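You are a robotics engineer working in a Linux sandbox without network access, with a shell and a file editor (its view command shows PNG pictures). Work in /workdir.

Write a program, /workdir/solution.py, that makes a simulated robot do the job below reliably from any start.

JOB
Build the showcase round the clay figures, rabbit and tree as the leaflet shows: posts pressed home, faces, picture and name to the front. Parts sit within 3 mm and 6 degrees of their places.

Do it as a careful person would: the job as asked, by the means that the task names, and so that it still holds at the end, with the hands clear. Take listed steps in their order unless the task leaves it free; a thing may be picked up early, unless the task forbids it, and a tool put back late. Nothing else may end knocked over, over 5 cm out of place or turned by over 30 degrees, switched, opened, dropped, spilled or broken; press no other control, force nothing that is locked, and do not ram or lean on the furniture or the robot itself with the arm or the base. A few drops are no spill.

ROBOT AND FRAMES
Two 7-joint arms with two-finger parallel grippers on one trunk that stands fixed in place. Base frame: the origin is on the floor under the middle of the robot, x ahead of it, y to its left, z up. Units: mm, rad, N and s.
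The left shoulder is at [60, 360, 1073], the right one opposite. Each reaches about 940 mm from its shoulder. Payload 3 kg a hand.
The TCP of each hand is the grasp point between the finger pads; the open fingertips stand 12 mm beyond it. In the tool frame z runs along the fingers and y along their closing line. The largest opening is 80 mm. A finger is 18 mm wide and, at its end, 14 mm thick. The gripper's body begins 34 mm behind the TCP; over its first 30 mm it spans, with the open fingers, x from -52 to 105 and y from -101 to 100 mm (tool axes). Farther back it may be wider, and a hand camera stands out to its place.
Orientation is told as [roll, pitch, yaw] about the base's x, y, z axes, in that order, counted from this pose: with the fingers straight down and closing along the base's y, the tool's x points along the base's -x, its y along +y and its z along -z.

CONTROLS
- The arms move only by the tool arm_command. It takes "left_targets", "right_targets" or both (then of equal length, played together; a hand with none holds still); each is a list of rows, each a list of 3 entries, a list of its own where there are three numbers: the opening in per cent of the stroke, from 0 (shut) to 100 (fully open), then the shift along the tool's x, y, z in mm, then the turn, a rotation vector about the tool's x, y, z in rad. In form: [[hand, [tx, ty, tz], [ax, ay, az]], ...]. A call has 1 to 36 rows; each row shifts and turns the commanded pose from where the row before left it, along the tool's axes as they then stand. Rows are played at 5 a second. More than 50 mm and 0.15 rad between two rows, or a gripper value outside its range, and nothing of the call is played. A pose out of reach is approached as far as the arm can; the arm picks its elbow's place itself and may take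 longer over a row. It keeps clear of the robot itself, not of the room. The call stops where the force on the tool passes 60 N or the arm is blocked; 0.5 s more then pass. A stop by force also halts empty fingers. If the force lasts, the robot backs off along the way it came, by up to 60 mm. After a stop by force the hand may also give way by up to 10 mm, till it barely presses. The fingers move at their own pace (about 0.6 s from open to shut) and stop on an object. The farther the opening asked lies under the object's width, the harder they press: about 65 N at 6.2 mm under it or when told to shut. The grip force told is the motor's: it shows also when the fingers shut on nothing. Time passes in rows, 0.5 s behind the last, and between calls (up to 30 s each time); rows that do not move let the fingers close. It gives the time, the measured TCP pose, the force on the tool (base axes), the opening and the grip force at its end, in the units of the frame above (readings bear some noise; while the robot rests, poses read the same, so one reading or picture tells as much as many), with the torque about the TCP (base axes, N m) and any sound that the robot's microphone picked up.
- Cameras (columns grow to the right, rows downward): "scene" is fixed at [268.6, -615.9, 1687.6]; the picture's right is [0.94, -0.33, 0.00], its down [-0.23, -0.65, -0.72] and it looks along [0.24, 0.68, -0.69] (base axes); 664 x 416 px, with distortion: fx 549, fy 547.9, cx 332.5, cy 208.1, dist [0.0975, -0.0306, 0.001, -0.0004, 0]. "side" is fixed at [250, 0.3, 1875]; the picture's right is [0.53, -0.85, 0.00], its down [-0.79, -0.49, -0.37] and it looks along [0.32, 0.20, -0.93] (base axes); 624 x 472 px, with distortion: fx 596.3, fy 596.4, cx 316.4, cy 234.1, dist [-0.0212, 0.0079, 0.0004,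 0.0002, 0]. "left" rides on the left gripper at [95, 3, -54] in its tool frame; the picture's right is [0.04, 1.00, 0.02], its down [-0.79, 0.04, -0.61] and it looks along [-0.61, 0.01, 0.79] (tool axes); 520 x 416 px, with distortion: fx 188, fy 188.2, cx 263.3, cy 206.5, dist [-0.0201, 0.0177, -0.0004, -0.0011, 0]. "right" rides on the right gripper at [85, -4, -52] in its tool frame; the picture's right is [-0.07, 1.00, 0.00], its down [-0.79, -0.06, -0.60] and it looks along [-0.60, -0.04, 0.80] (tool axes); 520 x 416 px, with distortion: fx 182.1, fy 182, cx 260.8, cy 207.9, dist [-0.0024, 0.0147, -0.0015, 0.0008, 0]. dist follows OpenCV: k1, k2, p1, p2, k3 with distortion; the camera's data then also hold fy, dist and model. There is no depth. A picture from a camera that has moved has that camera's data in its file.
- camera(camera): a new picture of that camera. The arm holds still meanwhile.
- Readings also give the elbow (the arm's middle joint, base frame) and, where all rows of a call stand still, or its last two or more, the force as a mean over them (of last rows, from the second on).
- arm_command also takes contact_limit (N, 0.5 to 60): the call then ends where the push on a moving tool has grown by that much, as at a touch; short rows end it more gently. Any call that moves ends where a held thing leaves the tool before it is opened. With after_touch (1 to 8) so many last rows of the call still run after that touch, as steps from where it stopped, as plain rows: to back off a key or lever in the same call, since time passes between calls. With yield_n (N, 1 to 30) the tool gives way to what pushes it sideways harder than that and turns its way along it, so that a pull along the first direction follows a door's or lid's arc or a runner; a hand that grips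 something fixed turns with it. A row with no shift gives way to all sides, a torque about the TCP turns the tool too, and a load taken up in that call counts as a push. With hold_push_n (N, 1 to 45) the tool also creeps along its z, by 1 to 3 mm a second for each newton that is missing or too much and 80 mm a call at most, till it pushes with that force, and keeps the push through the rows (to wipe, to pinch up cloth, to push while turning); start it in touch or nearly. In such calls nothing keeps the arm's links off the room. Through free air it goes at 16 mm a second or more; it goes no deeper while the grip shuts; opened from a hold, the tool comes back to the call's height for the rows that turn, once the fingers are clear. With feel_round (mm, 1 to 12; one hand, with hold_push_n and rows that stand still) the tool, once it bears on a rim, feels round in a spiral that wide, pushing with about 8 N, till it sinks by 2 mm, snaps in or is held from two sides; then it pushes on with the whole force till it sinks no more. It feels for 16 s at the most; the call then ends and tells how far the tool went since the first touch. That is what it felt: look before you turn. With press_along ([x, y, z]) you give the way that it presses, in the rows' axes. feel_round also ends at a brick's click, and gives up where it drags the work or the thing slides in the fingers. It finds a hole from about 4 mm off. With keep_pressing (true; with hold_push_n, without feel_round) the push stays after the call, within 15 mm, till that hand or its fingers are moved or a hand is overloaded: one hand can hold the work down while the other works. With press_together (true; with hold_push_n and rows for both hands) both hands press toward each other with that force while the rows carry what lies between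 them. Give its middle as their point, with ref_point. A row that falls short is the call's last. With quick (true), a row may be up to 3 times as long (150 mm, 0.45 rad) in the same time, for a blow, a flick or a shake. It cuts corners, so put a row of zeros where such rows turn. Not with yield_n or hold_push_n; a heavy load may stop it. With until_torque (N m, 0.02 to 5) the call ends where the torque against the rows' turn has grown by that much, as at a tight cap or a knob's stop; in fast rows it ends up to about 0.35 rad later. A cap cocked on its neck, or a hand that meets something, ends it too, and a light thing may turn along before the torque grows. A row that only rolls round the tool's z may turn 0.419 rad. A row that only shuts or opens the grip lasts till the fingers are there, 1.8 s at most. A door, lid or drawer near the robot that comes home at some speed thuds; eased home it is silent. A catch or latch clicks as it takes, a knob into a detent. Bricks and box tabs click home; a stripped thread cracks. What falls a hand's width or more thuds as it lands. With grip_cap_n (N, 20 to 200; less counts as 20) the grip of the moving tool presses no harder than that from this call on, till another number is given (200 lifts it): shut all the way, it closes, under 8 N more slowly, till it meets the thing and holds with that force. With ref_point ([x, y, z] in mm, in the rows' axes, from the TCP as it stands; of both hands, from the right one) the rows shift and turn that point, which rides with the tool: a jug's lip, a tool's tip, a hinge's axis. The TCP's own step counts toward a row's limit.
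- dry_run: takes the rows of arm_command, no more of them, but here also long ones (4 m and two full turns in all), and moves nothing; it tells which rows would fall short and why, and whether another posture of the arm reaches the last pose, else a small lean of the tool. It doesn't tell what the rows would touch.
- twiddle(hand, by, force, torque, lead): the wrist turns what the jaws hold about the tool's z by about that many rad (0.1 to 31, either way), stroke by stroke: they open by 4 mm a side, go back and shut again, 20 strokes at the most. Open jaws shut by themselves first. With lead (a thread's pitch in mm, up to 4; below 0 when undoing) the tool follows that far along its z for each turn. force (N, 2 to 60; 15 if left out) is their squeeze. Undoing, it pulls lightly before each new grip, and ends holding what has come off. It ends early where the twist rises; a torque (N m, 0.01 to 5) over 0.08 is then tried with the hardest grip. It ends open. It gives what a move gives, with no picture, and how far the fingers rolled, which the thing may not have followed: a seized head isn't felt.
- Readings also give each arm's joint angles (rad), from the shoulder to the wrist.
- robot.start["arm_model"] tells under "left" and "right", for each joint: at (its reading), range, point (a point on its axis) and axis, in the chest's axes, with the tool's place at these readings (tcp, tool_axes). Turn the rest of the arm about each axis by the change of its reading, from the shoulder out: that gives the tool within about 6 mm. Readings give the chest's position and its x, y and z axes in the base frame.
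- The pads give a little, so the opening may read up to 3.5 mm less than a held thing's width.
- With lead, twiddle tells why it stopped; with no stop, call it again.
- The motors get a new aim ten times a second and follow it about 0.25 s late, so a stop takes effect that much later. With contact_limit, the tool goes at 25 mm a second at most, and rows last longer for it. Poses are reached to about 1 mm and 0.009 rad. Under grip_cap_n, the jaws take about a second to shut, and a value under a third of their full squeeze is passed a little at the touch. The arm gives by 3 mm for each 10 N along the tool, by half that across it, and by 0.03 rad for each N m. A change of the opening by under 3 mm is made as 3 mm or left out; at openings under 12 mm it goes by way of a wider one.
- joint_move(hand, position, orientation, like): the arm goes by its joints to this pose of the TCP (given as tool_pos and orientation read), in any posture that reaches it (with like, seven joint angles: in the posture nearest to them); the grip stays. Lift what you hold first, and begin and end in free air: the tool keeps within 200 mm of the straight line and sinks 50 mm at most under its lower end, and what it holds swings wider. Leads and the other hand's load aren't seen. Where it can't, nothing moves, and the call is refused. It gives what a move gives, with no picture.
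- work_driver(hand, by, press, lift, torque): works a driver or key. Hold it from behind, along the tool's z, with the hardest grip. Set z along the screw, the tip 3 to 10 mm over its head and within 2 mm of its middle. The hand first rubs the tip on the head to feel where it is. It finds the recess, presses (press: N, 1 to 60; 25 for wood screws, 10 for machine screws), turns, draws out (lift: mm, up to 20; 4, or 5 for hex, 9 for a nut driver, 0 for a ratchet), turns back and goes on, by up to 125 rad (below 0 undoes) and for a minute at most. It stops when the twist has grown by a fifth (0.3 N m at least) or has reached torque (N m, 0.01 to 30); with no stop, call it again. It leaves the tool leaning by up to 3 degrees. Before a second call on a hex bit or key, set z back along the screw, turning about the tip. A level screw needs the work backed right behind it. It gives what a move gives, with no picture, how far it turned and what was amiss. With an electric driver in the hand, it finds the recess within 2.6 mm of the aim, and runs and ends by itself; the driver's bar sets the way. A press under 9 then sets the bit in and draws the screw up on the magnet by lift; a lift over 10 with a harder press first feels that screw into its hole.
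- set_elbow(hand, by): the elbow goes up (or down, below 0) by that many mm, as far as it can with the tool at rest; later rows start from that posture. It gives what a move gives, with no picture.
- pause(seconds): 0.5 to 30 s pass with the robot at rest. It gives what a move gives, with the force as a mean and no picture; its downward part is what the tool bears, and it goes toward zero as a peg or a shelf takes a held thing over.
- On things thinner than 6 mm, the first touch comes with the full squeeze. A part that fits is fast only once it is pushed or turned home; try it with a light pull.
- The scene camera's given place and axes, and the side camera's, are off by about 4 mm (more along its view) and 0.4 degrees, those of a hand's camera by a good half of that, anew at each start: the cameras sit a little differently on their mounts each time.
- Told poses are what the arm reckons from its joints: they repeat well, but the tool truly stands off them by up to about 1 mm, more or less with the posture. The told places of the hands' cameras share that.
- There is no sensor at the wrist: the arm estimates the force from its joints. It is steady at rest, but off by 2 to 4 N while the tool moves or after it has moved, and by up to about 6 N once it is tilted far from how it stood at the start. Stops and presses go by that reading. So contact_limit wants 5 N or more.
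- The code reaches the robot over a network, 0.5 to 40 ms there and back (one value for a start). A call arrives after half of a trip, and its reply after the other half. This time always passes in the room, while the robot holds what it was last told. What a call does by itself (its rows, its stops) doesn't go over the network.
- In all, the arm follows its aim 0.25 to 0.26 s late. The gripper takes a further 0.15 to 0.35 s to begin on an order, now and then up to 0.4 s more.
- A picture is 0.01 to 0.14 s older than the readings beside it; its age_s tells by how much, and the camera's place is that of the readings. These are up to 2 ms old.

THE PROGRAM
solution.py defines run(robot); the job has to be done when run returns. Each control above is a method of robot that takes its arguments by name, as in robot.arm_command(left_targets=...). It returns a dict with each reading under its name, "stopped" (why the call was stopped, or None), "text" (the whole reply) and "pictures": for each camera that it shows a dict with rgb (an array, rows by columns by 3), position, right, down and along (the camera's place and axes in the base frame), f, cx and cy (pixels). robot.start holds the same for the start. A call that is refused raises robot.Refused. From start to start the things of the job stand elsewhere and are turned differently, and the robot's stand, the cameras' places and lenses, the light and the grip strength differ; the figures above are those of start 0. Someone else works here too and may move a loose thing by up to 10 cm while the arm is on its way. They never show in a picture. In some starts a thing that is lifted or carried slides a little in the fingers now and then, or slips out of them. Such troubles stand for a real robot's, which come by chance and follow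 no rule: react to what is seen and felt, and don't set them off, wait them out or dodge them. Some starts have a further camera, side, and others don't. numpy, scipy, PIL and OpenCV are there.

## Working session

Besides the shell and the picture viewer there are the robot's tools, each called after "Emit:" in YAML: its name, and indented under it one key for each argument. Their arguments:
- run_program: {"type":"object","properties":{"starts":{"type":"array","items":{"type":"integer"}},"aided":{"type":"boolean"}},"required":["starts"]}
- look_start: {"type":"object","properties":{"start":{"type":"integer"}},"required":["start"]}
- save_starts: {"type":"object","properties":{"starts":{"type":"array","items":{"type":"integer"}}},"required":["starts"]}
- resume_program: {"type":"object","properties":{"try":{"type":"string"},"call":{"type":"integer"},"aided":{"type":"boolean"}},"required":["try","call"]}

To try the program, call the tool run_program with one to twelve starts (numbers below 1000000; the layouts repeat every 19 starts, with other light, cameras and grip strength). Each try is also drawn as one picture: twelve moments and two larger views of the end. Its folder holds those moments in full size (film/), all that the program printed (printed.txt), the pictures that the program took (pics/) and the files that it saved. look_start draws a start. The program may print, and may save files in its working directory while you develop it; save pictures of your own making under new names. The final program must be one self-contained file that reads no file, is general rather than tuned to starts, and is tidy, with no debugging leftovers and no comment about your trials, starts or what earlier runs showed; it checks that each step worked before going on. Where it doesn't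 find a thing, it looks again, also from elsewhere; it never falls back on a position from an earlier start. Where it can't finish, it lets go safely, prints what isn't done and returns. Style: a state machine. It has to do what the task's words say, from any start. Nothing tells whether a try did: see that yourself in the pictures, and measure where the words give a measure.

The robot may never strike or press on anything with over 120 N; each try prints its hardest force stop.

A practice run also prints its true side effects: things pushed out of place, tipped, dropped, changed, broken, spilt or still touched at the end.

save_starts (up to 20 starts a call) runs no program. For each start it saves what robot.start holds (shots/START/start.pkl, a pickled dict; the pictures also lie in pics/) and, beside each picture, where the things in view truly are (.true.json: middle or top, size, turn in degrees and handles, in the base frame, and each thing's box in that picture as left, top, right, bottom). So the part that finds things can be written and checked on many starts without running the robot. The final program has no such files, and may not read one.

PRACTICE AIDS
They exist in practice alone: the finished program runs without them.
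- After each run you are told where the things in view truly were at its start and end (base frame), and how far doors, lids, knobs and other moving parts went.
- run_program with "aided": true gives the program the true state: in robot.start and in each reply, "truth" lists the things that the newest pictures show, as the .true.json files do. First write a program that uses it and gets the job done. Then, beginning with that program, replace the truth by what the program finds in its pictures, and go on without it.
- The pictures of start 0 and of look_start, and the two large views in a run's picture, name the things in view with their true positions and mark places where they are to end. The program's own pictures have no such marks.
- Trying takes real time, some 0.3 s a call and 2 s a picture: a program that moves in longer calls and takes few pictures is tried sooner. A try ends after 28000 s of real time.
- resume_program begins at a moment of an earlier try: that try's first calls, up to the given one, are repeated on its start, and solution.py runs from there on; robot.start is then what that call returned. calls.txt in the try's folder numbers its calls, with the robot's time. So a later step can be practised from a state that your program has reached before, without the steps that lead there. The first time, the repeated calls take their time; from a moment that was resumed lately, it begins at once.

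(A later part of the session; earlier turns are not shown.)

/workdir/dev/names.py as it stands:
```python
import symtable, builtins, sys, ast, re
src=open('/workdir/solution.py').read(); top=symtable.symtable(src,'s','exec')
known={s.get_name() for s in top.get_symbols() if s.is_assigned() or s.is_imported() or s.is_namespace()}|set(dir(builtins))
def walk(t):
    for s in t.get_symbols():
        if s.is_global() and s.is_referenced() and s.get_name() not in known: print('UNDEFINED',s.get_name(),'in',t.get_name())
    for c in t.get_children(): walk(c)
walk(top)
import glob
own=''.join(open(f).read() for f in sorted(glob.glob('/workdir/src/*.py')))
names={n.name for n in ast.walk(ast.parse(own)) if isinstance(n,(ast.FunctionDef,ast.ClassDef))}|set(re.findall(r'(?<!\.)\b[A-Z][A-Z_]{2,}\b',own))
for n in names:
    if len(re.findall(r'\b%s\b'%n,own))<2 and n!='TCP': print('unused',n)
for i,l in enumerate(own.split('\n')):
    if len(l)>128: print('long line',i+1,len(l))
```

```bash
cd /workdir && cat build.sh && wc -l src/* && ls runs 2>/dev/null | tail; ls
```

```text
#!/bin/bash
# build.sh            -> final program;  build.sh dev/x.py ... -> with logging and extra files
cd /workdir
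if [ $# -eq 0 ]; then cat src/*.py > solution.py; else cat src/*.py "$@" dev/log.py > solution.py; fi
python -m py_compile solution.py && wc -l solution.py
python dev/names.py
   13 src/00_head.py
  257 src/10_vision.py
  223 src/20_arm.py
  109 src/30_plinth.py
   60 src/40_survey.py
  126 src/50_plan.py
  130 src/60_figures.py
  550 src/70_parts.py
  212 src/80_bench.py
  287 src/90_job.py
 1967 total
020_start351
020_start353
020_start354
020_start357
021_start361
021_start362
021_start364
021_start366
021_start372
021_start373
__pycache__
build.sh
dev
mont.py
old
pics
runs
shots
solution.py
src
start0
summ.py
summ2.py
v
```

```bash
cd /workdir && cp -r src old/src_021 && ./build.sh dev/trace.py && cat src/00_head.py src/20_arm.py src/50_plan.py
```

```text
2094 solution.py
"""Builds the showcase round the clay figures in the leaflet's order, guided by the hands' cameras and by touch."""

import copy
import functools
import heapq
import itertools
import math
from collections import namedtuple

import cv2
import numpy as np
from scipy import ndimage



# ---------------------------------------------------------------- arms

# A pose is [x, y, z, yaw, lean_x, lean_y]: the tool is turned about the vertical by yaw,
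# which is not wrapped, and then leant by a level rotation vector.

FINGERS_DOWN = np.diag([-1.0, 1.0, -1.0])
UP = np.array([0.0, 0.0, 1.0])
STROKE, RELEASE = 80.0, 10.0  # the widest opening, and by how much the fingers open to let go
GENTLE, FIRM = 20.0, 200.0  # caps on the grip force


class Trouble(Exception):
    """A step did not work out."""


def axes_of(pose):
    return turn([pose[4], pose[5], 0]) @ turn_z(pose[3]) @ FINGERS_DOWN


def lean_toward(direction):
    """The level rotation vector that turns the vertical into this direction."""
    pivot = np.cross(UP, direction)
    return unit(pivot) * math.atan2(np.linalg.norm(pivot), direction[2])


def pose_of(place, axes, near_yaw=0.0):
    lean = lean_toward(-axes[:, 2])
    rest = turn(-lean) @ axes @ FINGERS_DOWN
    return np.r_[place, near_yaw + wrap(math.atan2(rest[1, 0], rest[0, 0]) - near_yaw), lean[:2]]


def frame_of(pose):
    return Frame(pose[:3], axes_of(pose))


def shifted(pose, shift):
    return np.r_[pose[:3] + shift, pose[3:]]


def at_height(pose, z):
    return np.r_[pose[:2], z, pose[3:]]


def aim_after_stop(path, pose):
    """The arm's aim once it has stopped at the pose: on the path, unless it has given way to the side."""
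    play = np.array([0.8, 0.8, 0.8, 0.007, 0.007, 0.007])
    starts, ways = (np.array(path[:-1]) - pose) / play, np.diff(path, axis=0) / play
    shares = -np.sum(starts * ways, 1) / np.maximum(np.sum(ways ** 2, 1), 1e-9)
    nearest = min(starts + np.clip(shares, 0, 1)[:, None] * ways, key=np.linalg.norm)
    return pose + play * np.clip(nearest, -1, 1)


def corners(low, high):
    return np.array(list(itertools.product(*zip(low, high))), float)


def finger_edges(opening):
    """The edges of the pads that the hand's own camera sees, in the tool's axes."""
    rows = []
    for s in (-1, 1):
        inner, back, outer = (s * (opening / 2 + d) for d in (0, 9.37, 14.28))
        rows += [line((8.8, back, -5.4), (8.8, back, 9.75), 8, (0, -s, 0), 0.15),
                 line((8.8, inner, 9.75), (8.8, back, 9.75), 5, (0, 0, -1), 0.25),
                 line((-8.8, inner, -5.4), (-8.8, back, -5.4), 5, (1, 0, 0), 0.25),
                 line((8.8, outer, -5.4), (8.8, outer, 9.75), 5, trim=0.15)]
    return np.vstack(rows)


class Arm:
    """One arm with its gripper and camera."""

    def __init__(self, robot, side):
        self.robot, self.side = robot, side
        self.sign = 1 if side == "left" else -1
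        model = robot.start["arm_model"][side]
        joints = np.array(model["point"], float)
        self.shoulder = joints[0] + robot.start["chest position"]
        self.span = np.linalg.norm(joints[3] - joints[0]) + np.linalg.norm(joints[4] - joints[3])
        to_wrist = np.array(model["tool_axes"]) @ (joints[4] - model["tcp"])
        self.wrist_back, self.wrist_aside = -to_wrist[2], math.hypot(*to_wrist[:2])
        self.pose, self.snapped = np.zeros(6), False
        self.take(robot.start)
        self.aim = self.pose.copy()
        self.asked = min(self.opening, STROKE)
        self.fix, self.board, self.leaflet = np.zeros(6), None, None
        self.mounts, self.tones = [], []
        self.rest = np.array([600.0, self.sign * 560.0, self.shoulder[2] - 80, 0, 0, 0])
        self.easy_joints = list(model["at"])

    def take(self, reply):
        def read(name):
            return np.array(reply[f"{self.side}_{name}"], float)

        roll, pitch, yaw = read("orientation")
        axes = turn_z(yaw) @ turn([0, pitch, 0]) @ turn([roll, 0, 0]) @ FINGERS_DOWN
        self.pose = pose_of(read("tool_pos"), axes, self.pose[3])
        self.joints, self.opening = read("joint angles"), float(read("opening"))
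        self.snapped |= "snap" in str(reply.get("heard"))

    def slack(self, pose):
        """How far the arm is from being fully stretched at this pose."""
        back = -axes_of(pose)[:, 2]
        way = self.shoulder - pose[:3] - self.wrist_back * back
        along = way @ back
        return self.span - math.hypot(along, np.linalg.norm(way - along * back) - self.wrist_aside)

    def easy_yaw(self, place):
        """The yaw at which the last joint is in the middle of its range."""
        way = place[:2] - self.shoulder[:2]
        return math.atan2(way[1], way[0]) - self.sign * math.pi / 4

    def holding(self, held, frame):
        """The pose at which a thing that is held so has this frame on the board."""
        tool = self.board.carry(frame).carry(held.inverse())
        return pose_of(tool.origin, tool.axes, self.easy_yaw(tool.origin))

    def within_reach(self, pose, slack=22.0):
        """The pose, leant toward the shoulder no more than it takes to reach it."""
        pose = np.array(pose, float)
        step = 0.03 * np.cross(UP, unit((self.shoulder - pose[:3]) * [1, 1, 0]))[:2]
        for _ in range(18):
            if self.slack(pose) < slack:
                pose[4:] += step
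        while self.slack(pose) < slack:
            pose[:2] += 5 * unit(self.shoulder[:2] - pose[:2])
        return pose

    def targets(self, path):
        """The rows that lead through the poses, as the argument of a call."""
        rows = []
        for last, pose in zip([self.aim, *path], path):
            step = frame_of(last).sees(frame_of(pose))
            rows.append([100 * self.asked / STROKE, step.origin.tolist(), cv2.Rodrigues(step.axes)[0].ravel().tolist()])
        return {f"{self.side}_targets": rows}

    def can_follow(self, poses):
        poses = [self.within_reach(pose, 3.0) for pose in poses]
        path = [step for ends in zip([self.aim, *poses], poses) for step in np.linspace(*ends, 6)[1:]]
        return "fall short" not in self.robot.dry_run(**self.targets(path))["text"]

    def cramped(self):
        """Whether the shoulder or the wrist has swung over into a posture that leaves little play."""
        return (self.joints[1] < 0 and abs(self.joints[2]) > 1.2) or abs(self.joints[4]) > 1.7

    def unwind(self):
        """Goes from its rest into free air, takes its easy posture there and comes back."""
        self.move(shifted(self.rest, (-120, -40 * self.sign, 70)))
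        self.take(self.robot.joint_move(hand=self.side, position=self.aim[:3].tolist(), orientation=[0, 0, 0],
                                        like=self.easy_joints))
        self.aim = self.pose.copy()
        self.move(self.rest)

    def play(self, path, **options):
        """Sends the poses as rows, one each; returns why the arm stopped early, if it did."""
        for first in range(0, len(path), 36):
            part = path[first:first + 36]
            reply = self.robot.arm_command(**self.targets(part), **options)
            self.pose[3] = (self.aim[3] + part[-1][3]) / 2
            self.take(reply)
            self.aim = aim_after_stop([self.aim, *part], self.pose) if reply["stopped"] else np.array(part[-1], float)
            if reply["stopped"]:
                return reply["stopped"]
        return None

    def path(self, *poses, step=40.0, eased=True):
        rows, last = [], self.aim
        for pose in poses:
            way = np.asarray(pose, float) - last
            size = max(np.linalg.norm(way[:3]) / step, (abs(way[3]) + np.linalg.norm(way[4:])) / 0.14)
            count = max(1, math.ceil(size))
            shares = np.r_[0.4, np.ones(count), 0.4] if eased and count > 1 else np.ones(count)
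            rows += [last + way * t for t in np.cumsum(shares) / shares.sum()]
            last = rows[-1]
        return rows

    def move(self, *poses, step=40.0, settle=0):
        """Goes through free air along the poses and stands still for some rows."""
        rows = self.path(*poses, step=step)
        stopped = self.play(rows + [rows[-1]] * settle)
        miss = self.pose - rows[-1]
        if stopped or np.linalg.norm(miss[:3]) > 6 or np.linalg.norm(miss[3:]) > 0.06:
            self.aim = self.pose.copy()
            raise Trouble(f"the {self.side} arm did not get there ({stopped or 'it fell short'})")
        self.aim += 0.3 * miss

    def feel(self, pose, limit=7.0, step=5.0):
        """Goes toward the pose; tells whether it met something, which it did if a second go gets no farther."""
        way = unit(pose[:3] - self.aim[:3])
        for go in range(6):
            before = self.pose[:3].copy()
            if not self.play(self.path(pose, step=step, eased=False) + [pose], contact_limit=limit):
                return False
            if self.snapped or (go and (self.pose[:3] - before) @ way < 1.0):
                break
            step = min(step, 2.5)
        return True

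    def feel_along(self, poses, limit=7.0):
        return any(self.feel(pose, limit) for pose in poses)

    def grip(self, opening, force=None):
        self.asked, self.snapped = float(np.clip(opening, 0, STROKE)), False
        self.play([self.aim] * 2, **({} if force is None else {"grip_cap_n": force}))

    def look(self):
        """A picture of the hand's camera, with the fingers masked and the tool's pose beside it."""
        shot = Shot(self.robot.camera(camera=self.side)["pictures"][self.side], self.fix)
        self.mounts.append(shot.told_axes @ np.c_[axes_of(self.pose), self.pose[:3] - shot.told_place])
        mount = np.mean(self.mounts, 0)
        u, _, vt = np.linalg.svd(shot.told_axes.T @ mount[:, :3])
        shot.tool = Frame(shot.told_place + shot.told_axes.T @ mount[:, 3], u @ vt)
        self.tones.append(shot.rgb.mean((0, 1)))
        shot.opening, shot.tone = self.opening, np.mean(self.tones[:2], 0)
        half = self.opening / 2
        for s in (-1, 1):
            pad = corners((-10, half - 2, -8), (10, half + 17, 12))
            shank = np.vstack([corners((-11, half + 4, -6), (11, half + 18, -6)),
                               corners((-12, half + 9, -38), (12, half + 29, -21))])
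            for body in (pad, shank):
                shot = shot.without(shot.tool.to_base(body * [1, s, 1]))
        return shot.without(shot.tool.to_base(corners((-20, -100, -60), (22, 100, -33))))


# ---------------------------------------------------------------- room for the hand

# Solids are upright prisms with rounded corners in the board's frame:
# x, y, yaw, half width, half depth, radius of the corners and top.

TABLE = (0, 310, 0, 900, 500, 0, -12)
BOARD = (5, 32, 0, 290, 125, 0, 0)
PANE_RACK = (-195, 67, 0, 35, 80, 0, 15)
POST_RACK = (205, 135, 0, 85, 15, 0, 14)
HOLDER = (205, 75, 0, 20, 12, 0, 8)
PAD = (210, -30, 0, 50, 40, 0, 10)
GROUND = [TABLE, BOARD, PANE_RACK, POST_RACK, HOLDER, PAD]
STOCK = ([(-195, y + 2, 0, half, 1.5, 5, 101) for y, half in ((0, 42), (45, 42), (90, 67), (135, 67))]
         + [(x, 135, 0, 8, 8, 0, 120) for x in (135, 181, 227, 273)])
KEEP_OFF = [(-620, 360, 0, 300, 300, 0, 50), (650, 350, 0, 300, 300, 0, 50)]
OPEN_SPOTS = [(x, -135, TABLE[6]) for x in (0, -140, 140)] + [(-190, -55, 0), (PAD[0], PAD[1], PAD[6])]
LEAFLET_NORMAL = np.array([0, -0.892, 0.451])

# A grasp has the TCP at a point of the thing. At yaw 0 the fingers close along its x and the camera
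# is on its -y side; pitch leans the hand toward the camera's side, and roll turns all that about the thing's y.
# drag is how far the closing fingers shift the thing on the board.
Grasp = namedtuple("Grasp", "point yaw pitch width opening cost roll drag", defaults=[0.0, np.zeros(3)])
Plan = namedtuple("Plan", "arm grasp source goal")


def box_points(low, high, step):
    """Points on the faces of a box."""
    sides = [np.linspace(a, b, max(2, math.ceil((b - a) / step) + 1)) for a, b in zip(low, high)]
    points = np.array(list(itertools.product(*sides)))
    return points[np.any((points == low) | (points == high), 1)]


FINGER_POINTS = np.vstack([box_points((-9, 0, -8), (9, 14.5, 12), 5), box_points((-10, 6, -16), (10, 21, -14), 5),
                           box_points((-11, 11, -34), (11, 27, -23), 6)])
BODY_POINTS = np.vstack([box_points((-21, -101, -70), (21, 101, -35), 12),
                         box_points((-32, -101, -110), (32, 101, -80), 30),
                         box_points((-53, -18, -83), (-30, 18, -45), 10),
                         box_points((80, -20, -60), (104, 20, -46), 10),
                         box_points((68, -20, -86), (116, 20, -60), 12),
                         box_points((-70, -70, -270), (70, 70, -112), 45)])


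def finger_points(opening):
    return np.vstack([(FINGER_POINTS + (0, opening / 2, 0)) * (1, s, 1) for s in (-1, 1)])


def hand_points(*openings):
    return np.vstack([BODY_POINTS, *map(finger_points, openings)])


def tips_over(floor, pitch, scale):
    """The height of a grasp at which the fingertips stay just over a floor."""
    return floor + (12 * abs(math.cos(pitch)) + 9 * abs(math.sin(pitch)) + 2) / scale


def held_by(grasp, scale):
    """The thing's frame in the tool's axes."""
    axes = (turn([0, grasp.roll, 0]) @ turn_z(grasp.yaw + math.pi / 2) @ turn([0, -grasp.pitch, 0]) @ FINGERS_DOWN).T
    return Frame(-scale * axes @ grasp.point, axes, scale)


def beside(points, solids):
    """For each solid and point, how far the point lies beside the solid as seen from above."""
    x, y, yaw, width, depth, radius, _ = np.array(solids, float).T[:, :, None]
    flat = (points[:, 0] - x + 1j * (points[:, 1] - y)) * np.exp(-1j * yaw)
    dx, dy = np.abs(flat.real) - width, np.abs(flat.imag) - depth
    return np.hypot(np.maximum(dx, 0), np.maximum(dy, 0)) + np.minimum(np.maximum(dx, dy), 0) - radius


def top_under(points, solids, margin=0.0):
    return np.max(np.where(beside(points, solids) < margin, np.array(solids)[:, 6:], TABLE[6]), 0)


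def in_sight(points, eye, solids):
    steps = (points + np.arange(2, 150, 4)[:, None, None] * unit(eye - points)).reshape(-1, 3)
    return np.all((top_under(steps, solids, -0.5) < steps[:, 2]).reshape(-1, len(points)), 0)


def gap_to(points, solids):
    """The least distance from the points to the solids; heights are better known and count double."""
    aside, above = beside(points, solids), 2 * (points[:, 2] - np.array(solids)[:, 6:])
    return np.min(np.hypot(np.maximum(aside, 0), np.maximum(above, 0)) + np.minimum(np.maximum(aside, above), 0))


def clearance(arm, pose, opening, solids):
    """How near the hand comes to anything at this pose."""
    points = arm.board.to_local(frame_of(pose).to_base(hand_points(opening)))
    return arm.board.scale * min(gap_to(points, solids), np.min(arm.leaflet.to_local(points) @ LEAFLET_NORMAL) - 6)


def strain(arm, pose, rise, opening, solids):
    """What speaks against this pose; infinite where the arm cannot take it and rise from it."""
    twist, lean = abs(pose[3] - arm.easy_yaw(pose)), np.linalg.norm(pose[4:])
    slack, fold = sorted([arm.slack(pose), arm.slack(shifted(pose, rise * UP))])
    if twist > 2.5 + 0.4 * lean or slack < 10 or fold > 465 or lean > 1.25:
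        return math.inf
    room = clearance(arm, pose, opening, solids)
    tightness = math.inf if room < -0.5 else 40 * (room < 1.5) + max(9 - room, 0) ** 2 / 12
    return 0.1 * twist + max(twist - 1.8, 0) + 1.5 * lean + max(35 - slack, 0) ** 2 / 150 + tightness


def ranked_plans(arms, grasps, sources, goals, solids):
    """The plans with their costs, the cheapest first. Sources and goals are frames, each with a cost."""
    def strain_at(plan, frame, rise, opening):
        pose = plan.arm.holding(held_by(plan.grasp, plan.arm.board.scale), frame)
        return strain(plan.arm, pose, rise, opening, solids)

    def add(cost, plan, checked=False):
        if cost < math.inf:
            heapq.heappush(heap, (cost, next(order), plan, checked))

    heap, order = [], itertools.count()
    for (rank, arm), grasp, (extra, source) in itertools.product(enumerate(arms), grasps, sources):
        add(0.7 * rank + extra + grasp.cost, Plan(arm, grasp, source.shifted(grasp.drag), None))
    while heap:
        cost, _, plan, checked = heapq.heappop(heap)
        if checked:
            yield cost, plan
        elif plan.goal:
            add(cost + strain_at(plan, plan.goal, 140, plan.grasp.width + RELEASE), plan, True)
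        else:
            cost += strain_at(plan, plan.source, 60, plan.grasp.opening)
            for extra, goal in goals:
                add(cost + extra, plan._replace(goal=goal))
```

```bash
cd /workdir && cat src/90_job.py src/80_bench.py
```

```text
# ---------------------------------------------------------------- the job

PECKS = [(0, 0)] + [(r * math.cos(a), r * math.sin(a)) for r, count in ((1.2, 4), (2.4, 8)) for a in turns(count)]
SETBACKS = 10


class Job:
    """The state machine. A state does one step, checks it and returns the next state."""

    def __init__(self, robot):
        self.robot, self.steps = robot, leaflet()
        self.bench = Bench(robot, sum(self.steps, []))
        self.part, self.plan, self.goal = None, None, None
        self.setbacks, self.begun, self.barred, self.doubted = 0, False, [], {}

    def run(self):
        state = self.survey
        while state:
            try:
                state = state()
            except (Trouble, self.robot.Refused) as trouble:
                print(f"Setback: {trouble}")
                self.setbacks += 1
                state = self.recover if self.setbacks < SETBACKS + 4 else None
        missing = [part.name for part in self.bench.parts if not part.built]
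        print(f"Not done: {', '.join(missing)}" if missing else "The showcase is built.")

    def goal_frame(self):
        return self.bench.plinth.frame.carry(self.goal)

    def way_out(self, pose, rise):
        """The poses by which the hand rises from the pose."""
        bench = self.bench
        if not (self.part and self.part.standoff and bench.on_plinth(bench.arm.board.to_local(pose[:3]))):
            return [shifted(pose, rise * UP)]
        back, free = -self.part.standoff * axes_of(pose)[:, 2] * (1, 1, 0), (self.part.entry + 4) * UP
        return [shifted(pose, free), shifted(pose, free + back), shifted(pose, rise * UP + back)]

    def doubt(self, thing):
        """Asks for a closer look at a thing that seems to have been moved, unless one has just found it in its place."""
        if np.linalg.norm(thing.frame.origin - self.doubted.get(thing, math.inf)) > 4:
            self.doubted[thing] = thing.frame.origin
            raise Trouble(f"the {thing.name} seems to have been moved")

    def in_hand(self):
        width = self.plan.grasp.width
        return -min(4.5, width / 2) < self.bench.arm.opening - width < 4.0 + 12 * min(tilt_of(self.plan.source), 0.4)

    def look_at_load(self):
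        """Measures how the part sits in the fingers; gives the picture and how far the part has slid."""
        bench, part = self.bench, self.part
        if not self.in_hand():
            raise Trouble(f"the {part.name} slipped out of the fingers")
        shot, before = bench.arm.look(), bench.held
        frame = shot.tool.carry(part.measure_held(before, shot)[1])
        bench.held = shot.tool.sees(stood_up(frame) if tilt_of(frame) < part.sway else frame)
        slide = frame.to_base(self.plan.grasp.point) - shot.tool.origin
        return shot.without(frame.to_base(part.hull())), np.linalg.norm(slide)

    def hover(self, frame):
        """Takes the part to a little over the frame."""
        bench = self.bench
        bench.travel(self.way_out(bench.arm.holding(bench.held, frame), bench.depth_at(self.part, frame) + 26)[-1])

    def set_in(self, frame):
        """Lowers the part to the frame, trying a little aside where it lands on a rim; tells whether it got there."""
        part, arm = self.part, self.bench.arm
        pose, depth = arm.holding(self.bench.held, frame), self.bench.depth_at(part, frame)
        way = self.way_out(pose, depth + 4)[::-1]
        arm.move(at_height(way[0], arm.aim[2]), step=10, settle=1)
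        arm.feel_along(way)
        if depth < 3:
            arm.feel(shifted(pose, -UP), step=2.0)
            return True
        for aside in PECKS:
            aim = shifted(pose, arm.board.axes @ (*aside, 0))
            if any(aside):
                arm.move(shifted(arm.aim, 4 * UP), at_height(aim, arm.aim[2] + 4), step=10, settle=1)
            arm.feel(shifted(aim, -0.6 * part.push * UP * (not part.guided)), part.push, 2.0)
            if not self.in_hand():
                raise Trouble(f"the {part.name} slipped out of the fingers")
            if arm.pose[2] - pose[2] < min(part.give, 0.6 * depth) or arm.snapped:
                return True
        return False

    def push_home(self):
        arm = self.bench.arm
        deep = shifted(arm.aim, -30 * UP)
        for force in (30, 42, 55):
            if not arm.snapped:
                arm.feel(deep, force, 2.0)

    def let_go(self):
        """Opens the fingers a little and rises till they may open wide."""
        bench, arm = self.bench, self.bench.arm
        arm.play([at_height(arm.aim, arm.pose[2])])
        arm.grip(max(arm.opening, self.plan.grasp.width + RELEASE if self.plan else 0))
        bench.load = None
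        way = self.way_out(arm.aim, 40)
        arm.move(*way[:-1], bench.lifted_clear(way[-1], 10), step=12)

    def survey(self):
        guesses = [(620, 20), (620, 250), (620, -200)]
        for arm in self.bench.arms.values():
            for each in self.bench.arms.values():
                each.move(at_height(each.aim, each.rest[2]), each.rest)
            survey(arm, guesses)
            guesses.insert(0, arm.board.origin[:2])
            self.bench.arm = arm
        return self.scan

    def scan(self):
        """Looks over the parts of the first step that is not done, and settles on one of them."""
        bench = self.bench
        waiting = next(filter(None, ([part for part in step if not part.built] for step in self.steps)), None)
        if not waiting or self.setbacks >= SETBACKS:
            return self.finish
        figures = [part for part in bench.parts if isinstance(part, Figure) and not part.built and part not in waiting]
        bench.scan(waiting + figures, self.barred)
        unseen = [part for part in bench.parts if isinstance(part, (Lid, Plate)) and not (part.frame or part.fallen)]
        if unseen and any(part.frame and part.lying for part in waiting):
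            bench.scan(unseen, [])
        if not (self.begun and self.part in waiting):
            self.part = bench.easiest(waiting)
        return self.inspect

    def inspect(self):
        part = self.part
        if part.frame and self.bench.inspect(part):
            return self.choose
        if part.frame and part.fallen:
            self.barred.append((*part.middle(part.frame)[:2], 0, 0, 0, 12, 0))
        part.frame = None
        part.lose()
        self.setbacks += 1
        raise Trouble(f"the {part.name} was not found")

    def choose(self):
        bench, part = self.bench, self.part
        if part.at_home(bench.plinth.frame, 0.01 * min(self.setbacks - 1, 4)):
            if part.snaps and not part.clicked:
                return self.press_down
            part.built, part.fallen = True, False
            self.setbacks, self.begun, self.barred, self.doubted = 0, False, [], {}
            return self.scan
        if self.setbacks >= SETBACKS:
            return self.finish
        for _, plan in itertools.islice(bench.plans(part), 12):
            bench.use(plan.arm)
            held = held_by(plan.grasp, plan.arm.board.scale)
            ends = [plan.arm.holding(held, frame) for frame in (plan.source, plan.goal)]
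            if plan.arm.can_follow([shifted(end, rise * UP) for end in ends for rise in (140, 0, 140)]):
                self.plan, self.goal = plan, bench.plinth.frame.sees(plan.goal)
                return self.approach
        self.begun = False
        self.setbacks += 1
        raise Trouble(f"there is no room to take the {part.name}")

    def approach(self):
        bench, part, (arm, grasp, source, _) = self.bench, self.part, self.plan
        bench.use(arm)
        pose = arm.holding(held_by(grasp, arm.board.scale), source)
        seen = arm.board.carry(part.frame.shifted(grasp.drag))
        arm.asked = STROKE
        over = self.way_out(np.r_[seen.to_base(grasp.point), pose[3:]], part.height - grasp.point[2] + 24)[-1]
        bench.travel(bench.lifted_clear(over, 8))
        if part.loose and not part.fallen:
            shot = arm.look()
            score, frame = part.measure(seen, [shot])
            if score < 0.6 * part.sure or np.any(np.abs((frame.origin - seen.origin) @ shot.tool.axes) > (8, 3, 8)):
                self.doubt(part)
        return self.grip

    def grip(self):
        bench, part, (arm, grasp, source, _) = self.bench, self.part, self.plan
        held = held_by(grasp, arm.board.scale)
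        pose = arm.holding(held, source)
        arm.grip(grasp.opening)
        flat = part.lying and isinstance(part, Slab)
        if arm.feel(at_height(arm.aim, pose[2] - 4 * flat)) and arm.pose[2] > pose[2] + 1.5 + flat:
            raise Trouble(f"the fingers met something beside the {part.name}")
        arm.move(at_height(pose, arm.pose[2] + 0.2) if flat else pose, step=4)
        arm.grip(0, GENTLE if part.guided and tilt_of(source) > 0.1 else part.squeeze)
        if not self.in_hand():
            raise Trouble(f"the fingers did not get the {part.name}")
        miss = frame_of(arm.pose).sees(frame_of(pose))
        miss = np.r_[miss.origin, cv2.Rodrigues(miss.axes)[0].ravel()] * (1, 0, 1, 0, 1, 0)
        bench.load, bench.held, self.begun = part, held.nudged(LEVEL, miss), True
        return self.lift

    def lift(self):
        arm = self.bench.arm
        if arm.feel_along(self.way_out(arm.aim, 40), 30):
            raise Trouble(f"the {self.part.name} is stuck")
        arm.grip(0, self.part.squeeze)
        if self.look_at_load()[1] > 7:
            raise Trouble(f"the {self.part.name} has slid in the fingers")
        return self.carry

    def carry(self):
        self.hover(self.goal_frame())
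        return self.align

    def align(self):
        bench, plinth = self.bench, self.bench.plinth
        shot = self.look_at_load()[0]
        if bench.on_plinth(self.goal_frame().origin) and not bench.confirm(plinth, plinth.frame, [shot], 0.7):
            self.doubt(plinth)
        return self.insert

    def insert(self):
        if not self.set_in(self.goal_frame()):
            raise Trouble(f"the {self.part.name} did not go in")
        return self.press if self.part.snaps and self.bench.on_plinth(self.goal_frame().origin) else self.release

    def press(self):
        self.push_home()
        return self.release

    def press_down(self):
        """Presses a post that has not clicked home yet with a shut hand."""
        bench, arm, part = self.bench, self.bench.arm, self.part
        top = view_pose(arm, arm.board, bench.plinth.frame.carry(part.home).to_base((6, 0, part.height + 12)), 0.0)
        bench.travel(shifted(top, 20 * UP))
        arm.grip(0)
        part.clicked = True
        self.push_home()
        arm.move(shifted(top, 30 * UP), step=12)
        return self.choose

    def release(self):
        bench, part = self.bench, self.part
        part.frame = bench.plinth.frame.carry(part.home if part.guided else self.goal)
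        part.fallen, part.clicked = part.lying, bench.arm.snapped
        self.let_go()
        self.setbacks += 1
        return self.choose if part.guided else self.check

    def check(self):
        bench, part = self.bench, self.part
        shots = bench.close_shots(part)
        hull = bench.arm.board.carry(part.frame).to_base(part.hull())
        bench.confirm(bench.plinth, bench.plinth.frame, [shot.without(hull) for shot in shots])
        if not bench.confirm(part, bench.plinth.frame.carry(self.goal), shots, 0.7):
            part.lose()
            raise Trouble(f"the {part.name} is not where it was put")
        return self.choose

    def recover(self):
        """Takes a part that is still in the hand back to where it came from, and starts on it anew."""
        bench, arm = self.bench, self.bench.arm
        if not all(each.board for each in bench.arms.values()):
            return self.survey if self.setbacks < 3 else None
        if bench.load and self.in_hand():
            if self.setbacks <= SETBACKS:
                arm.move(*self.way_out(arm.aim, 20), step=10)
                self.hover(self.plan.source)
                self.set_in(self.plan.source)
            else:
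                arm.feel(at_height(arm.aim, arm.board.origin[2]))
        elif bench.load:
            self.part.lose()
        self.let_go()
        return self.review

    def review(self):
        """Makes sure of the plinth and, while the case is open, of the figures on it."""
        bench, plinth = self.bench, self.bench.plinth
        shots = [bench.look_from(plinth.frame.to_base((aside, -40, 200)), 0.0) for aside in (-40, 40)]
        if not (bench.confirm(plinth, plinth.frame, shots, 0.8)
                or bench.accept(plinth, bench.search(plinth, shots, plinth.frame.origin, 100, []), shots, 1.3)):
            self.doubted.pop(plinth, None)
        elif not any(part.built for part in bench.parts if isinstance(part, Pane)):
            for part in (part for part in bench.parts if part.built and isinstance(part, Figure)):
                if not bench.confirm(part, plinth.frame.carry(part.home), shots, 0.7):
                    part.lose()
                part.built = not part.fallen and part.at_home(plinth.frame, 0.04)
        return self.scan

    def finish(self):
        self.bench.park()


def run(robot):
    Job(robot).run()


# ---------------------------------------------------------------- moving and looking about the board

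# Where the left hand looks from, with its yaw; the right hand's lookouts are their mirror images.
LOOKOUTS = [(-180, 20, 0.0), (-50, -50, 0.0), (-20, 90, -1.5), (-270, -20, 0.0)]
NO_PLAN = 100.0, None


class Bench:
    """Knows what stands where, and takes the working hand over it."""

    def __init__(self, robot, parts):
        self.arms = {side: Arm(robot, side) for side in ("right", "left")}
        self.arm = self.arms["right"]
        self.parts, self.plinth, self.stock = parts, Plinth(parts), list(STOCK)
        self.load, self.held = None, None

    def frame_of(self, thing):
        return self.plinth.frame.carry(thing.home) if thing.built else thing.frame

    def things(self, but=None):
        """The solids of all things whose place is known."""
        known = [thing for thing in [self.plinth, *self.parts] if thing.frame and thing not in (but, self.load)]
        return [solid for thing in known for solid in thing.solids(self.frame_of(thing))]

    def solids(self, but=None):
        return GROUND + KEEP_OFF + self.stock + self.things(but)

    def on_plinth(self, place):
        return beside(place[None], self.plinth.solids(self.plinth.frame))[0, 0] < 0

    def depth_at(self, part, frame):
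        """How deep the part stands in a seat, a groove or a rack at this frame."""
        sunk = top_under(frame.origin[None], GROUND)[0] - frame.origin[2] + part.foot
        return self.arm.board.scale * (part.entry if self.on_plinth(frame.origin) else sunk) * (tilt_of(frame) < 0.8)

    def note(self, thing, frame):
        """Takes a thing's frame from the working hand's base frame; a rack's place that it fills is no longer a guess."""
        thing.frame = self.arm.board.sees(frame)
        if thing is self.plinth:
            thing.frame = LEVEL.child(thing.frame.origin * (1, 1, 0), thing.frame.yaw)
        self.stock = [solid for solid in self.stock if np.linalg.norm(thing.frame.origin[:2] - solid[:2]) > 14]

    def rise_for(self, pose, margin, floor=0.0):
        """How far the hand has to rise from the pose till it, with its load or with any opening, is over everything."""
        arm = self.arm
        if self.load:
            points = np.vstack([hand_points(arm.opening), self.held.to_base(self.load.hull())])
        else:
            points = hand_points(0, STROKE / 2, STROKE)
        points = arm.board.to_local(frame_of(pose).to_base(points))
        tops = np.maximum(top_under(points, self.solids(), margin), floor)
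        leaflet_gap = arm.leaflet.to_local(points) @ LEAFLET_NORMAL
        return arm.board.scale * max(np.max(tops + margin - points[:, 2]), np.max(margin - leaflet_gap) / LEAFLET_NORMAL[2])

    def lifted_clear(self, pose, margin):
        return self.arm.within_reach(shifted(pose, max(self.rise_for(pose, margin), 0) * UP), 8.0)

    def travel(self, pose, settle=2):
        """Goes straight up, across and straight down to the pose."""
        arm = self.arm
        floor = 90.0 if np.linalg.norm(pose[:2] - arm.aim[:2]) > 40 else 0.0
        way = np.linspace(arm.aim, pose, 20)
        height = max(step[2] + self.rise_for(step, 16, floor) for step in way) + (14 if self.load else 0)
        ends = [arm.within_reach(at_height(end, max(height, end[2])), 3.0) for end in (arm.aim, pose)]
        arm.move(ends[0], ends[0], ends[1], ends[1], pose, settle=settle)

    def park(self):
        self.travel(self.arm.rest, settle=0)

    def use(self, arm):
        if arm is not self.arm or arm.cramped():
            self.park()
            self.arm = arm
        if arm.cramped():
            arm.unwind()

    def look_from(self, place, yaw):
        arm = self.arm
        arm.asked = STROKE
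        pose = view_pose(arm, arm.board, place, yaw)
        pose[3] = np.clip(pose[3], arm.easy_yaw(pose) - 2.4, arm.easy_yaw(pose) + 2.4)
        self.travel(self.lifted_clear(pose, 17))
        return arm.look()

    def close_shots(self, thing):
        if thing.fallen:
            top = np.r_[thing.middle(thing.frame)[:2], 115]
            return [self.look_from(top, self.arm.sign * yaw) for yaw in Figure.sights]
        top = thing.frame.to_base((0, 0, thing.height)) + 36 * UP
        return [self.look_from(top, self.arm.sign * yaw) for yaw in thing.sights]

    def weighed(self, thing, score, frame):
        """The match, with a lower score where the thing would lie sunk in the board or the table."""
        axis = self.arm.board.to_local(frame.to_base(np.outer((0.1, 0.5, 0.9), thing.height * UP)))
        sunk = np.min(axis[:, 2] - top_under(axis, [TABLE, BOARD], -4)) < thing.recline[0] / 2 - 2.5
        return score * (0.7 if sunk and tilt_of(frame) > 0.8 else 1.0), frame

    def measured(self, thing, frame, shots):
        measure = thing.measure_fallen if thing.fallen and thing.falls() else thing.measure
        return self.weighed(thing, *measure(self.arm.board.carry(frame), shots))

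    def accept(self, thing, match, shots, strictness=1.0):
        """Notes the match if it is good enough, and tells whether it is."""
        seen = match[0] > strictness * thing.sure
        if seen:
            self.note(thing, thing.oriented(match[1], shots))
        return seen

    def confirm(self, thing, frame, shots, strictness=1.0):
        """Measures the thing near the frame; tells whether the shots show it there."""
        return self.accept(thing, self.measured(thing, frame, shots), shots, strictness)

    def tiles(self, thing, near, reach, barred, fallen):
        """The free spots round a place, tile by tile, each at the height at which the thing would rest there."""
        plinth = [] if thing is self.plinth else self.plinth.solids(self.plinth.frame)
        taken = KEEP_OFF + barred + [solid for solid in self.things(thing) if not (thing.fallen and solid in plinth)]
        for middle in level_shifts(reach, 40) + (*near[:2], 0):
            spots = middle + level_shifts(21, max(thing.grid, 3.0 * fallen))
            spots[:, 2] = top_under(spots, GROUND + plinth, 6)
            if thing.nest and not fallen:
                spots[beside(spots, thing.nest[:1])[0] < 0, 2] = thing.nest[1] - thing.foot
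            spots = spots[np.all(beside(spots, taken if plinth else KEEP_OFF) > 4, 0) & (np.abs(spots[:, 1]) < 195)]
            if len(spots):
                yield spots

    def search(self, thing, shots, near, reach, barred):
        """The score and frame of the best match near a place, standing or, if need be, lying."""
        board = self.arm.board
        for other in self.parts:
            if other.name == thing.name and other is not thing and other.frame and other.hides:
                shots = [shot.without(board.carry(self.frame_of(other)).to_base(other.hull())) for shot in shots]
        matches = [self.weighed(thing, *match) for lying in {False, thing.fallen}
                   for match in thing.matches(board, shots, self.tiles(thing, near, reach, barred, lying), lying)]
        return max(matches, key=lambda match: match[0], default=(0.0, None))

    def scan(self, things, barred):
        """Looks from one lookout after another till all the things are clearly seen; each gets its likeliest frame."""
        best = dict.fromkeys(things, 0.0)
        for arm in sorted(self.arms.values(), key=lambda arm: arm.side != things[0].side):
            self.use(arm)
            for x, y, yaw in LOOKOUTS:
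                shots = [self.look_from((arm.sign * x + aside, y, 200), arm.sign * yaw) for aside in (-30, 30)]
                best = {thing: score for thing, score in best.items()
                        if thing.fallen or not (thing.frame and self.confirm(thing, thing.frame, shots))}
                for thing in list(best):
                    score, frame = self.search(thing, shots, (arm.sign * x, y), 165, barred)
                    if self.accept(thing, (score, frame), shots):
                        del best[thing]
                    elif score > max(best[thing], 0.6 * thing.sure):
                        best[thing], thing.frame = score, arm.board.sees(frame)
                if not best:
                    return

    def locate(self, part, shots):
        """Measures the part where it was last seen, or near there; tells whether it was found."""
        match = self.measured(part, part.frame, shots)
        if part.fallen or match[0] <= part.sure:
            match = max(match, self.search(part, shots, part.middle(part.frame), 0, []), key=lambda each: each[0])
        return self.accept(part, match, shots, 1.1 if part.fallen else 1.0)

    def inspect(self, part):
        """Measures the part, and the figures beside it, from close by; tells whether it is there."""
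        self.use(min(self.arms.values(), key=lambda arm: arm.sign * part.frame.origin[0] - 120 * (arm is self.arm)))
        shots = self.close_shots(part)
        if not self.locate(part, shots):
            return False
        for other in self.parts:
            if isinstance(other, Figure) and other is not part and other.frame and not other.built:
                if np.linalg.norm(other.frame.origin - part.frame.origin) < 120:
                    self.confirm(other, other.frame, shots)
        return True

    def in_the_open(self, part, stances):
        """The part in each stance on each of the open spots where it has room."""
        solids = self.solids(part)
        for spot, stance in itertools.product(OPEN_SPOTS, stances):
            hull = stance.shifted(spot).to_base(part.hull())
            if top_under(hull, solids, 6).max() <= spot[2] and beside(hull, [TABLE]).max() < 0:
                yield stance.shifted(spot)

    def plans_to(self, part, goals, solids):
        scale = self.arm.board.scale
        arms = sorted(self.arms.values(), key=lambda arm: arm is not self.arm)
        grasps = part.low_grasps([solid for solid in solids if solid[6] < 25], scale) if part.lying else part.grasps(scale)
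        return ranked_plans(arms, [grasp for grasp in grasps if part.fits_hand(grasp, scale)], part.sources(), goals, solids)

    def plans(self, part):
        """The ways to take the part on; where it lies hemmed in, it is first laid where it can be stood up from."""
        @functools.cache
        def leads_on(frame):
            return tilt_of(frame) < 0.8 or next(self.plans_to(part.moved_to(frame), goals, solids), NO_PLAN)[0] < 35

        if not part.frame:
            return iter(())
        solids, goals, beds = self.solids(part), part.goals(self.plinth.frame), []
        if part.lying:
            goals += [(12, stand) for stand in self.in_the_open(part, part.stands())]
            beds = [(20 + 2 * drop, bed.shifted(drop * UP)) for bed in self.in_the_open(part, part.beds()) for drop in (0, 5)]
        return (match for match in self.plans_to(part, goals + beds, solids) if leads_on(match[1].goal))

    def easiest(self, parts):
        """The part that, together with the next one after it, takes the least strain; one that lies goes first."""
        def effort(part):
            first = next(self.plans(part), NO_PLAN)[0]
            part.built = True
            second = min(next(self.plans(other), NO_PLAN)[0] for other in parts if other is not part)
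            part.built = False
            return 1.2 * first + second - 15 * (first < NO_PLAN[0] and part.lying)

        return min(parts, key=effort) if len(parts) > 1 else parts[0]
```

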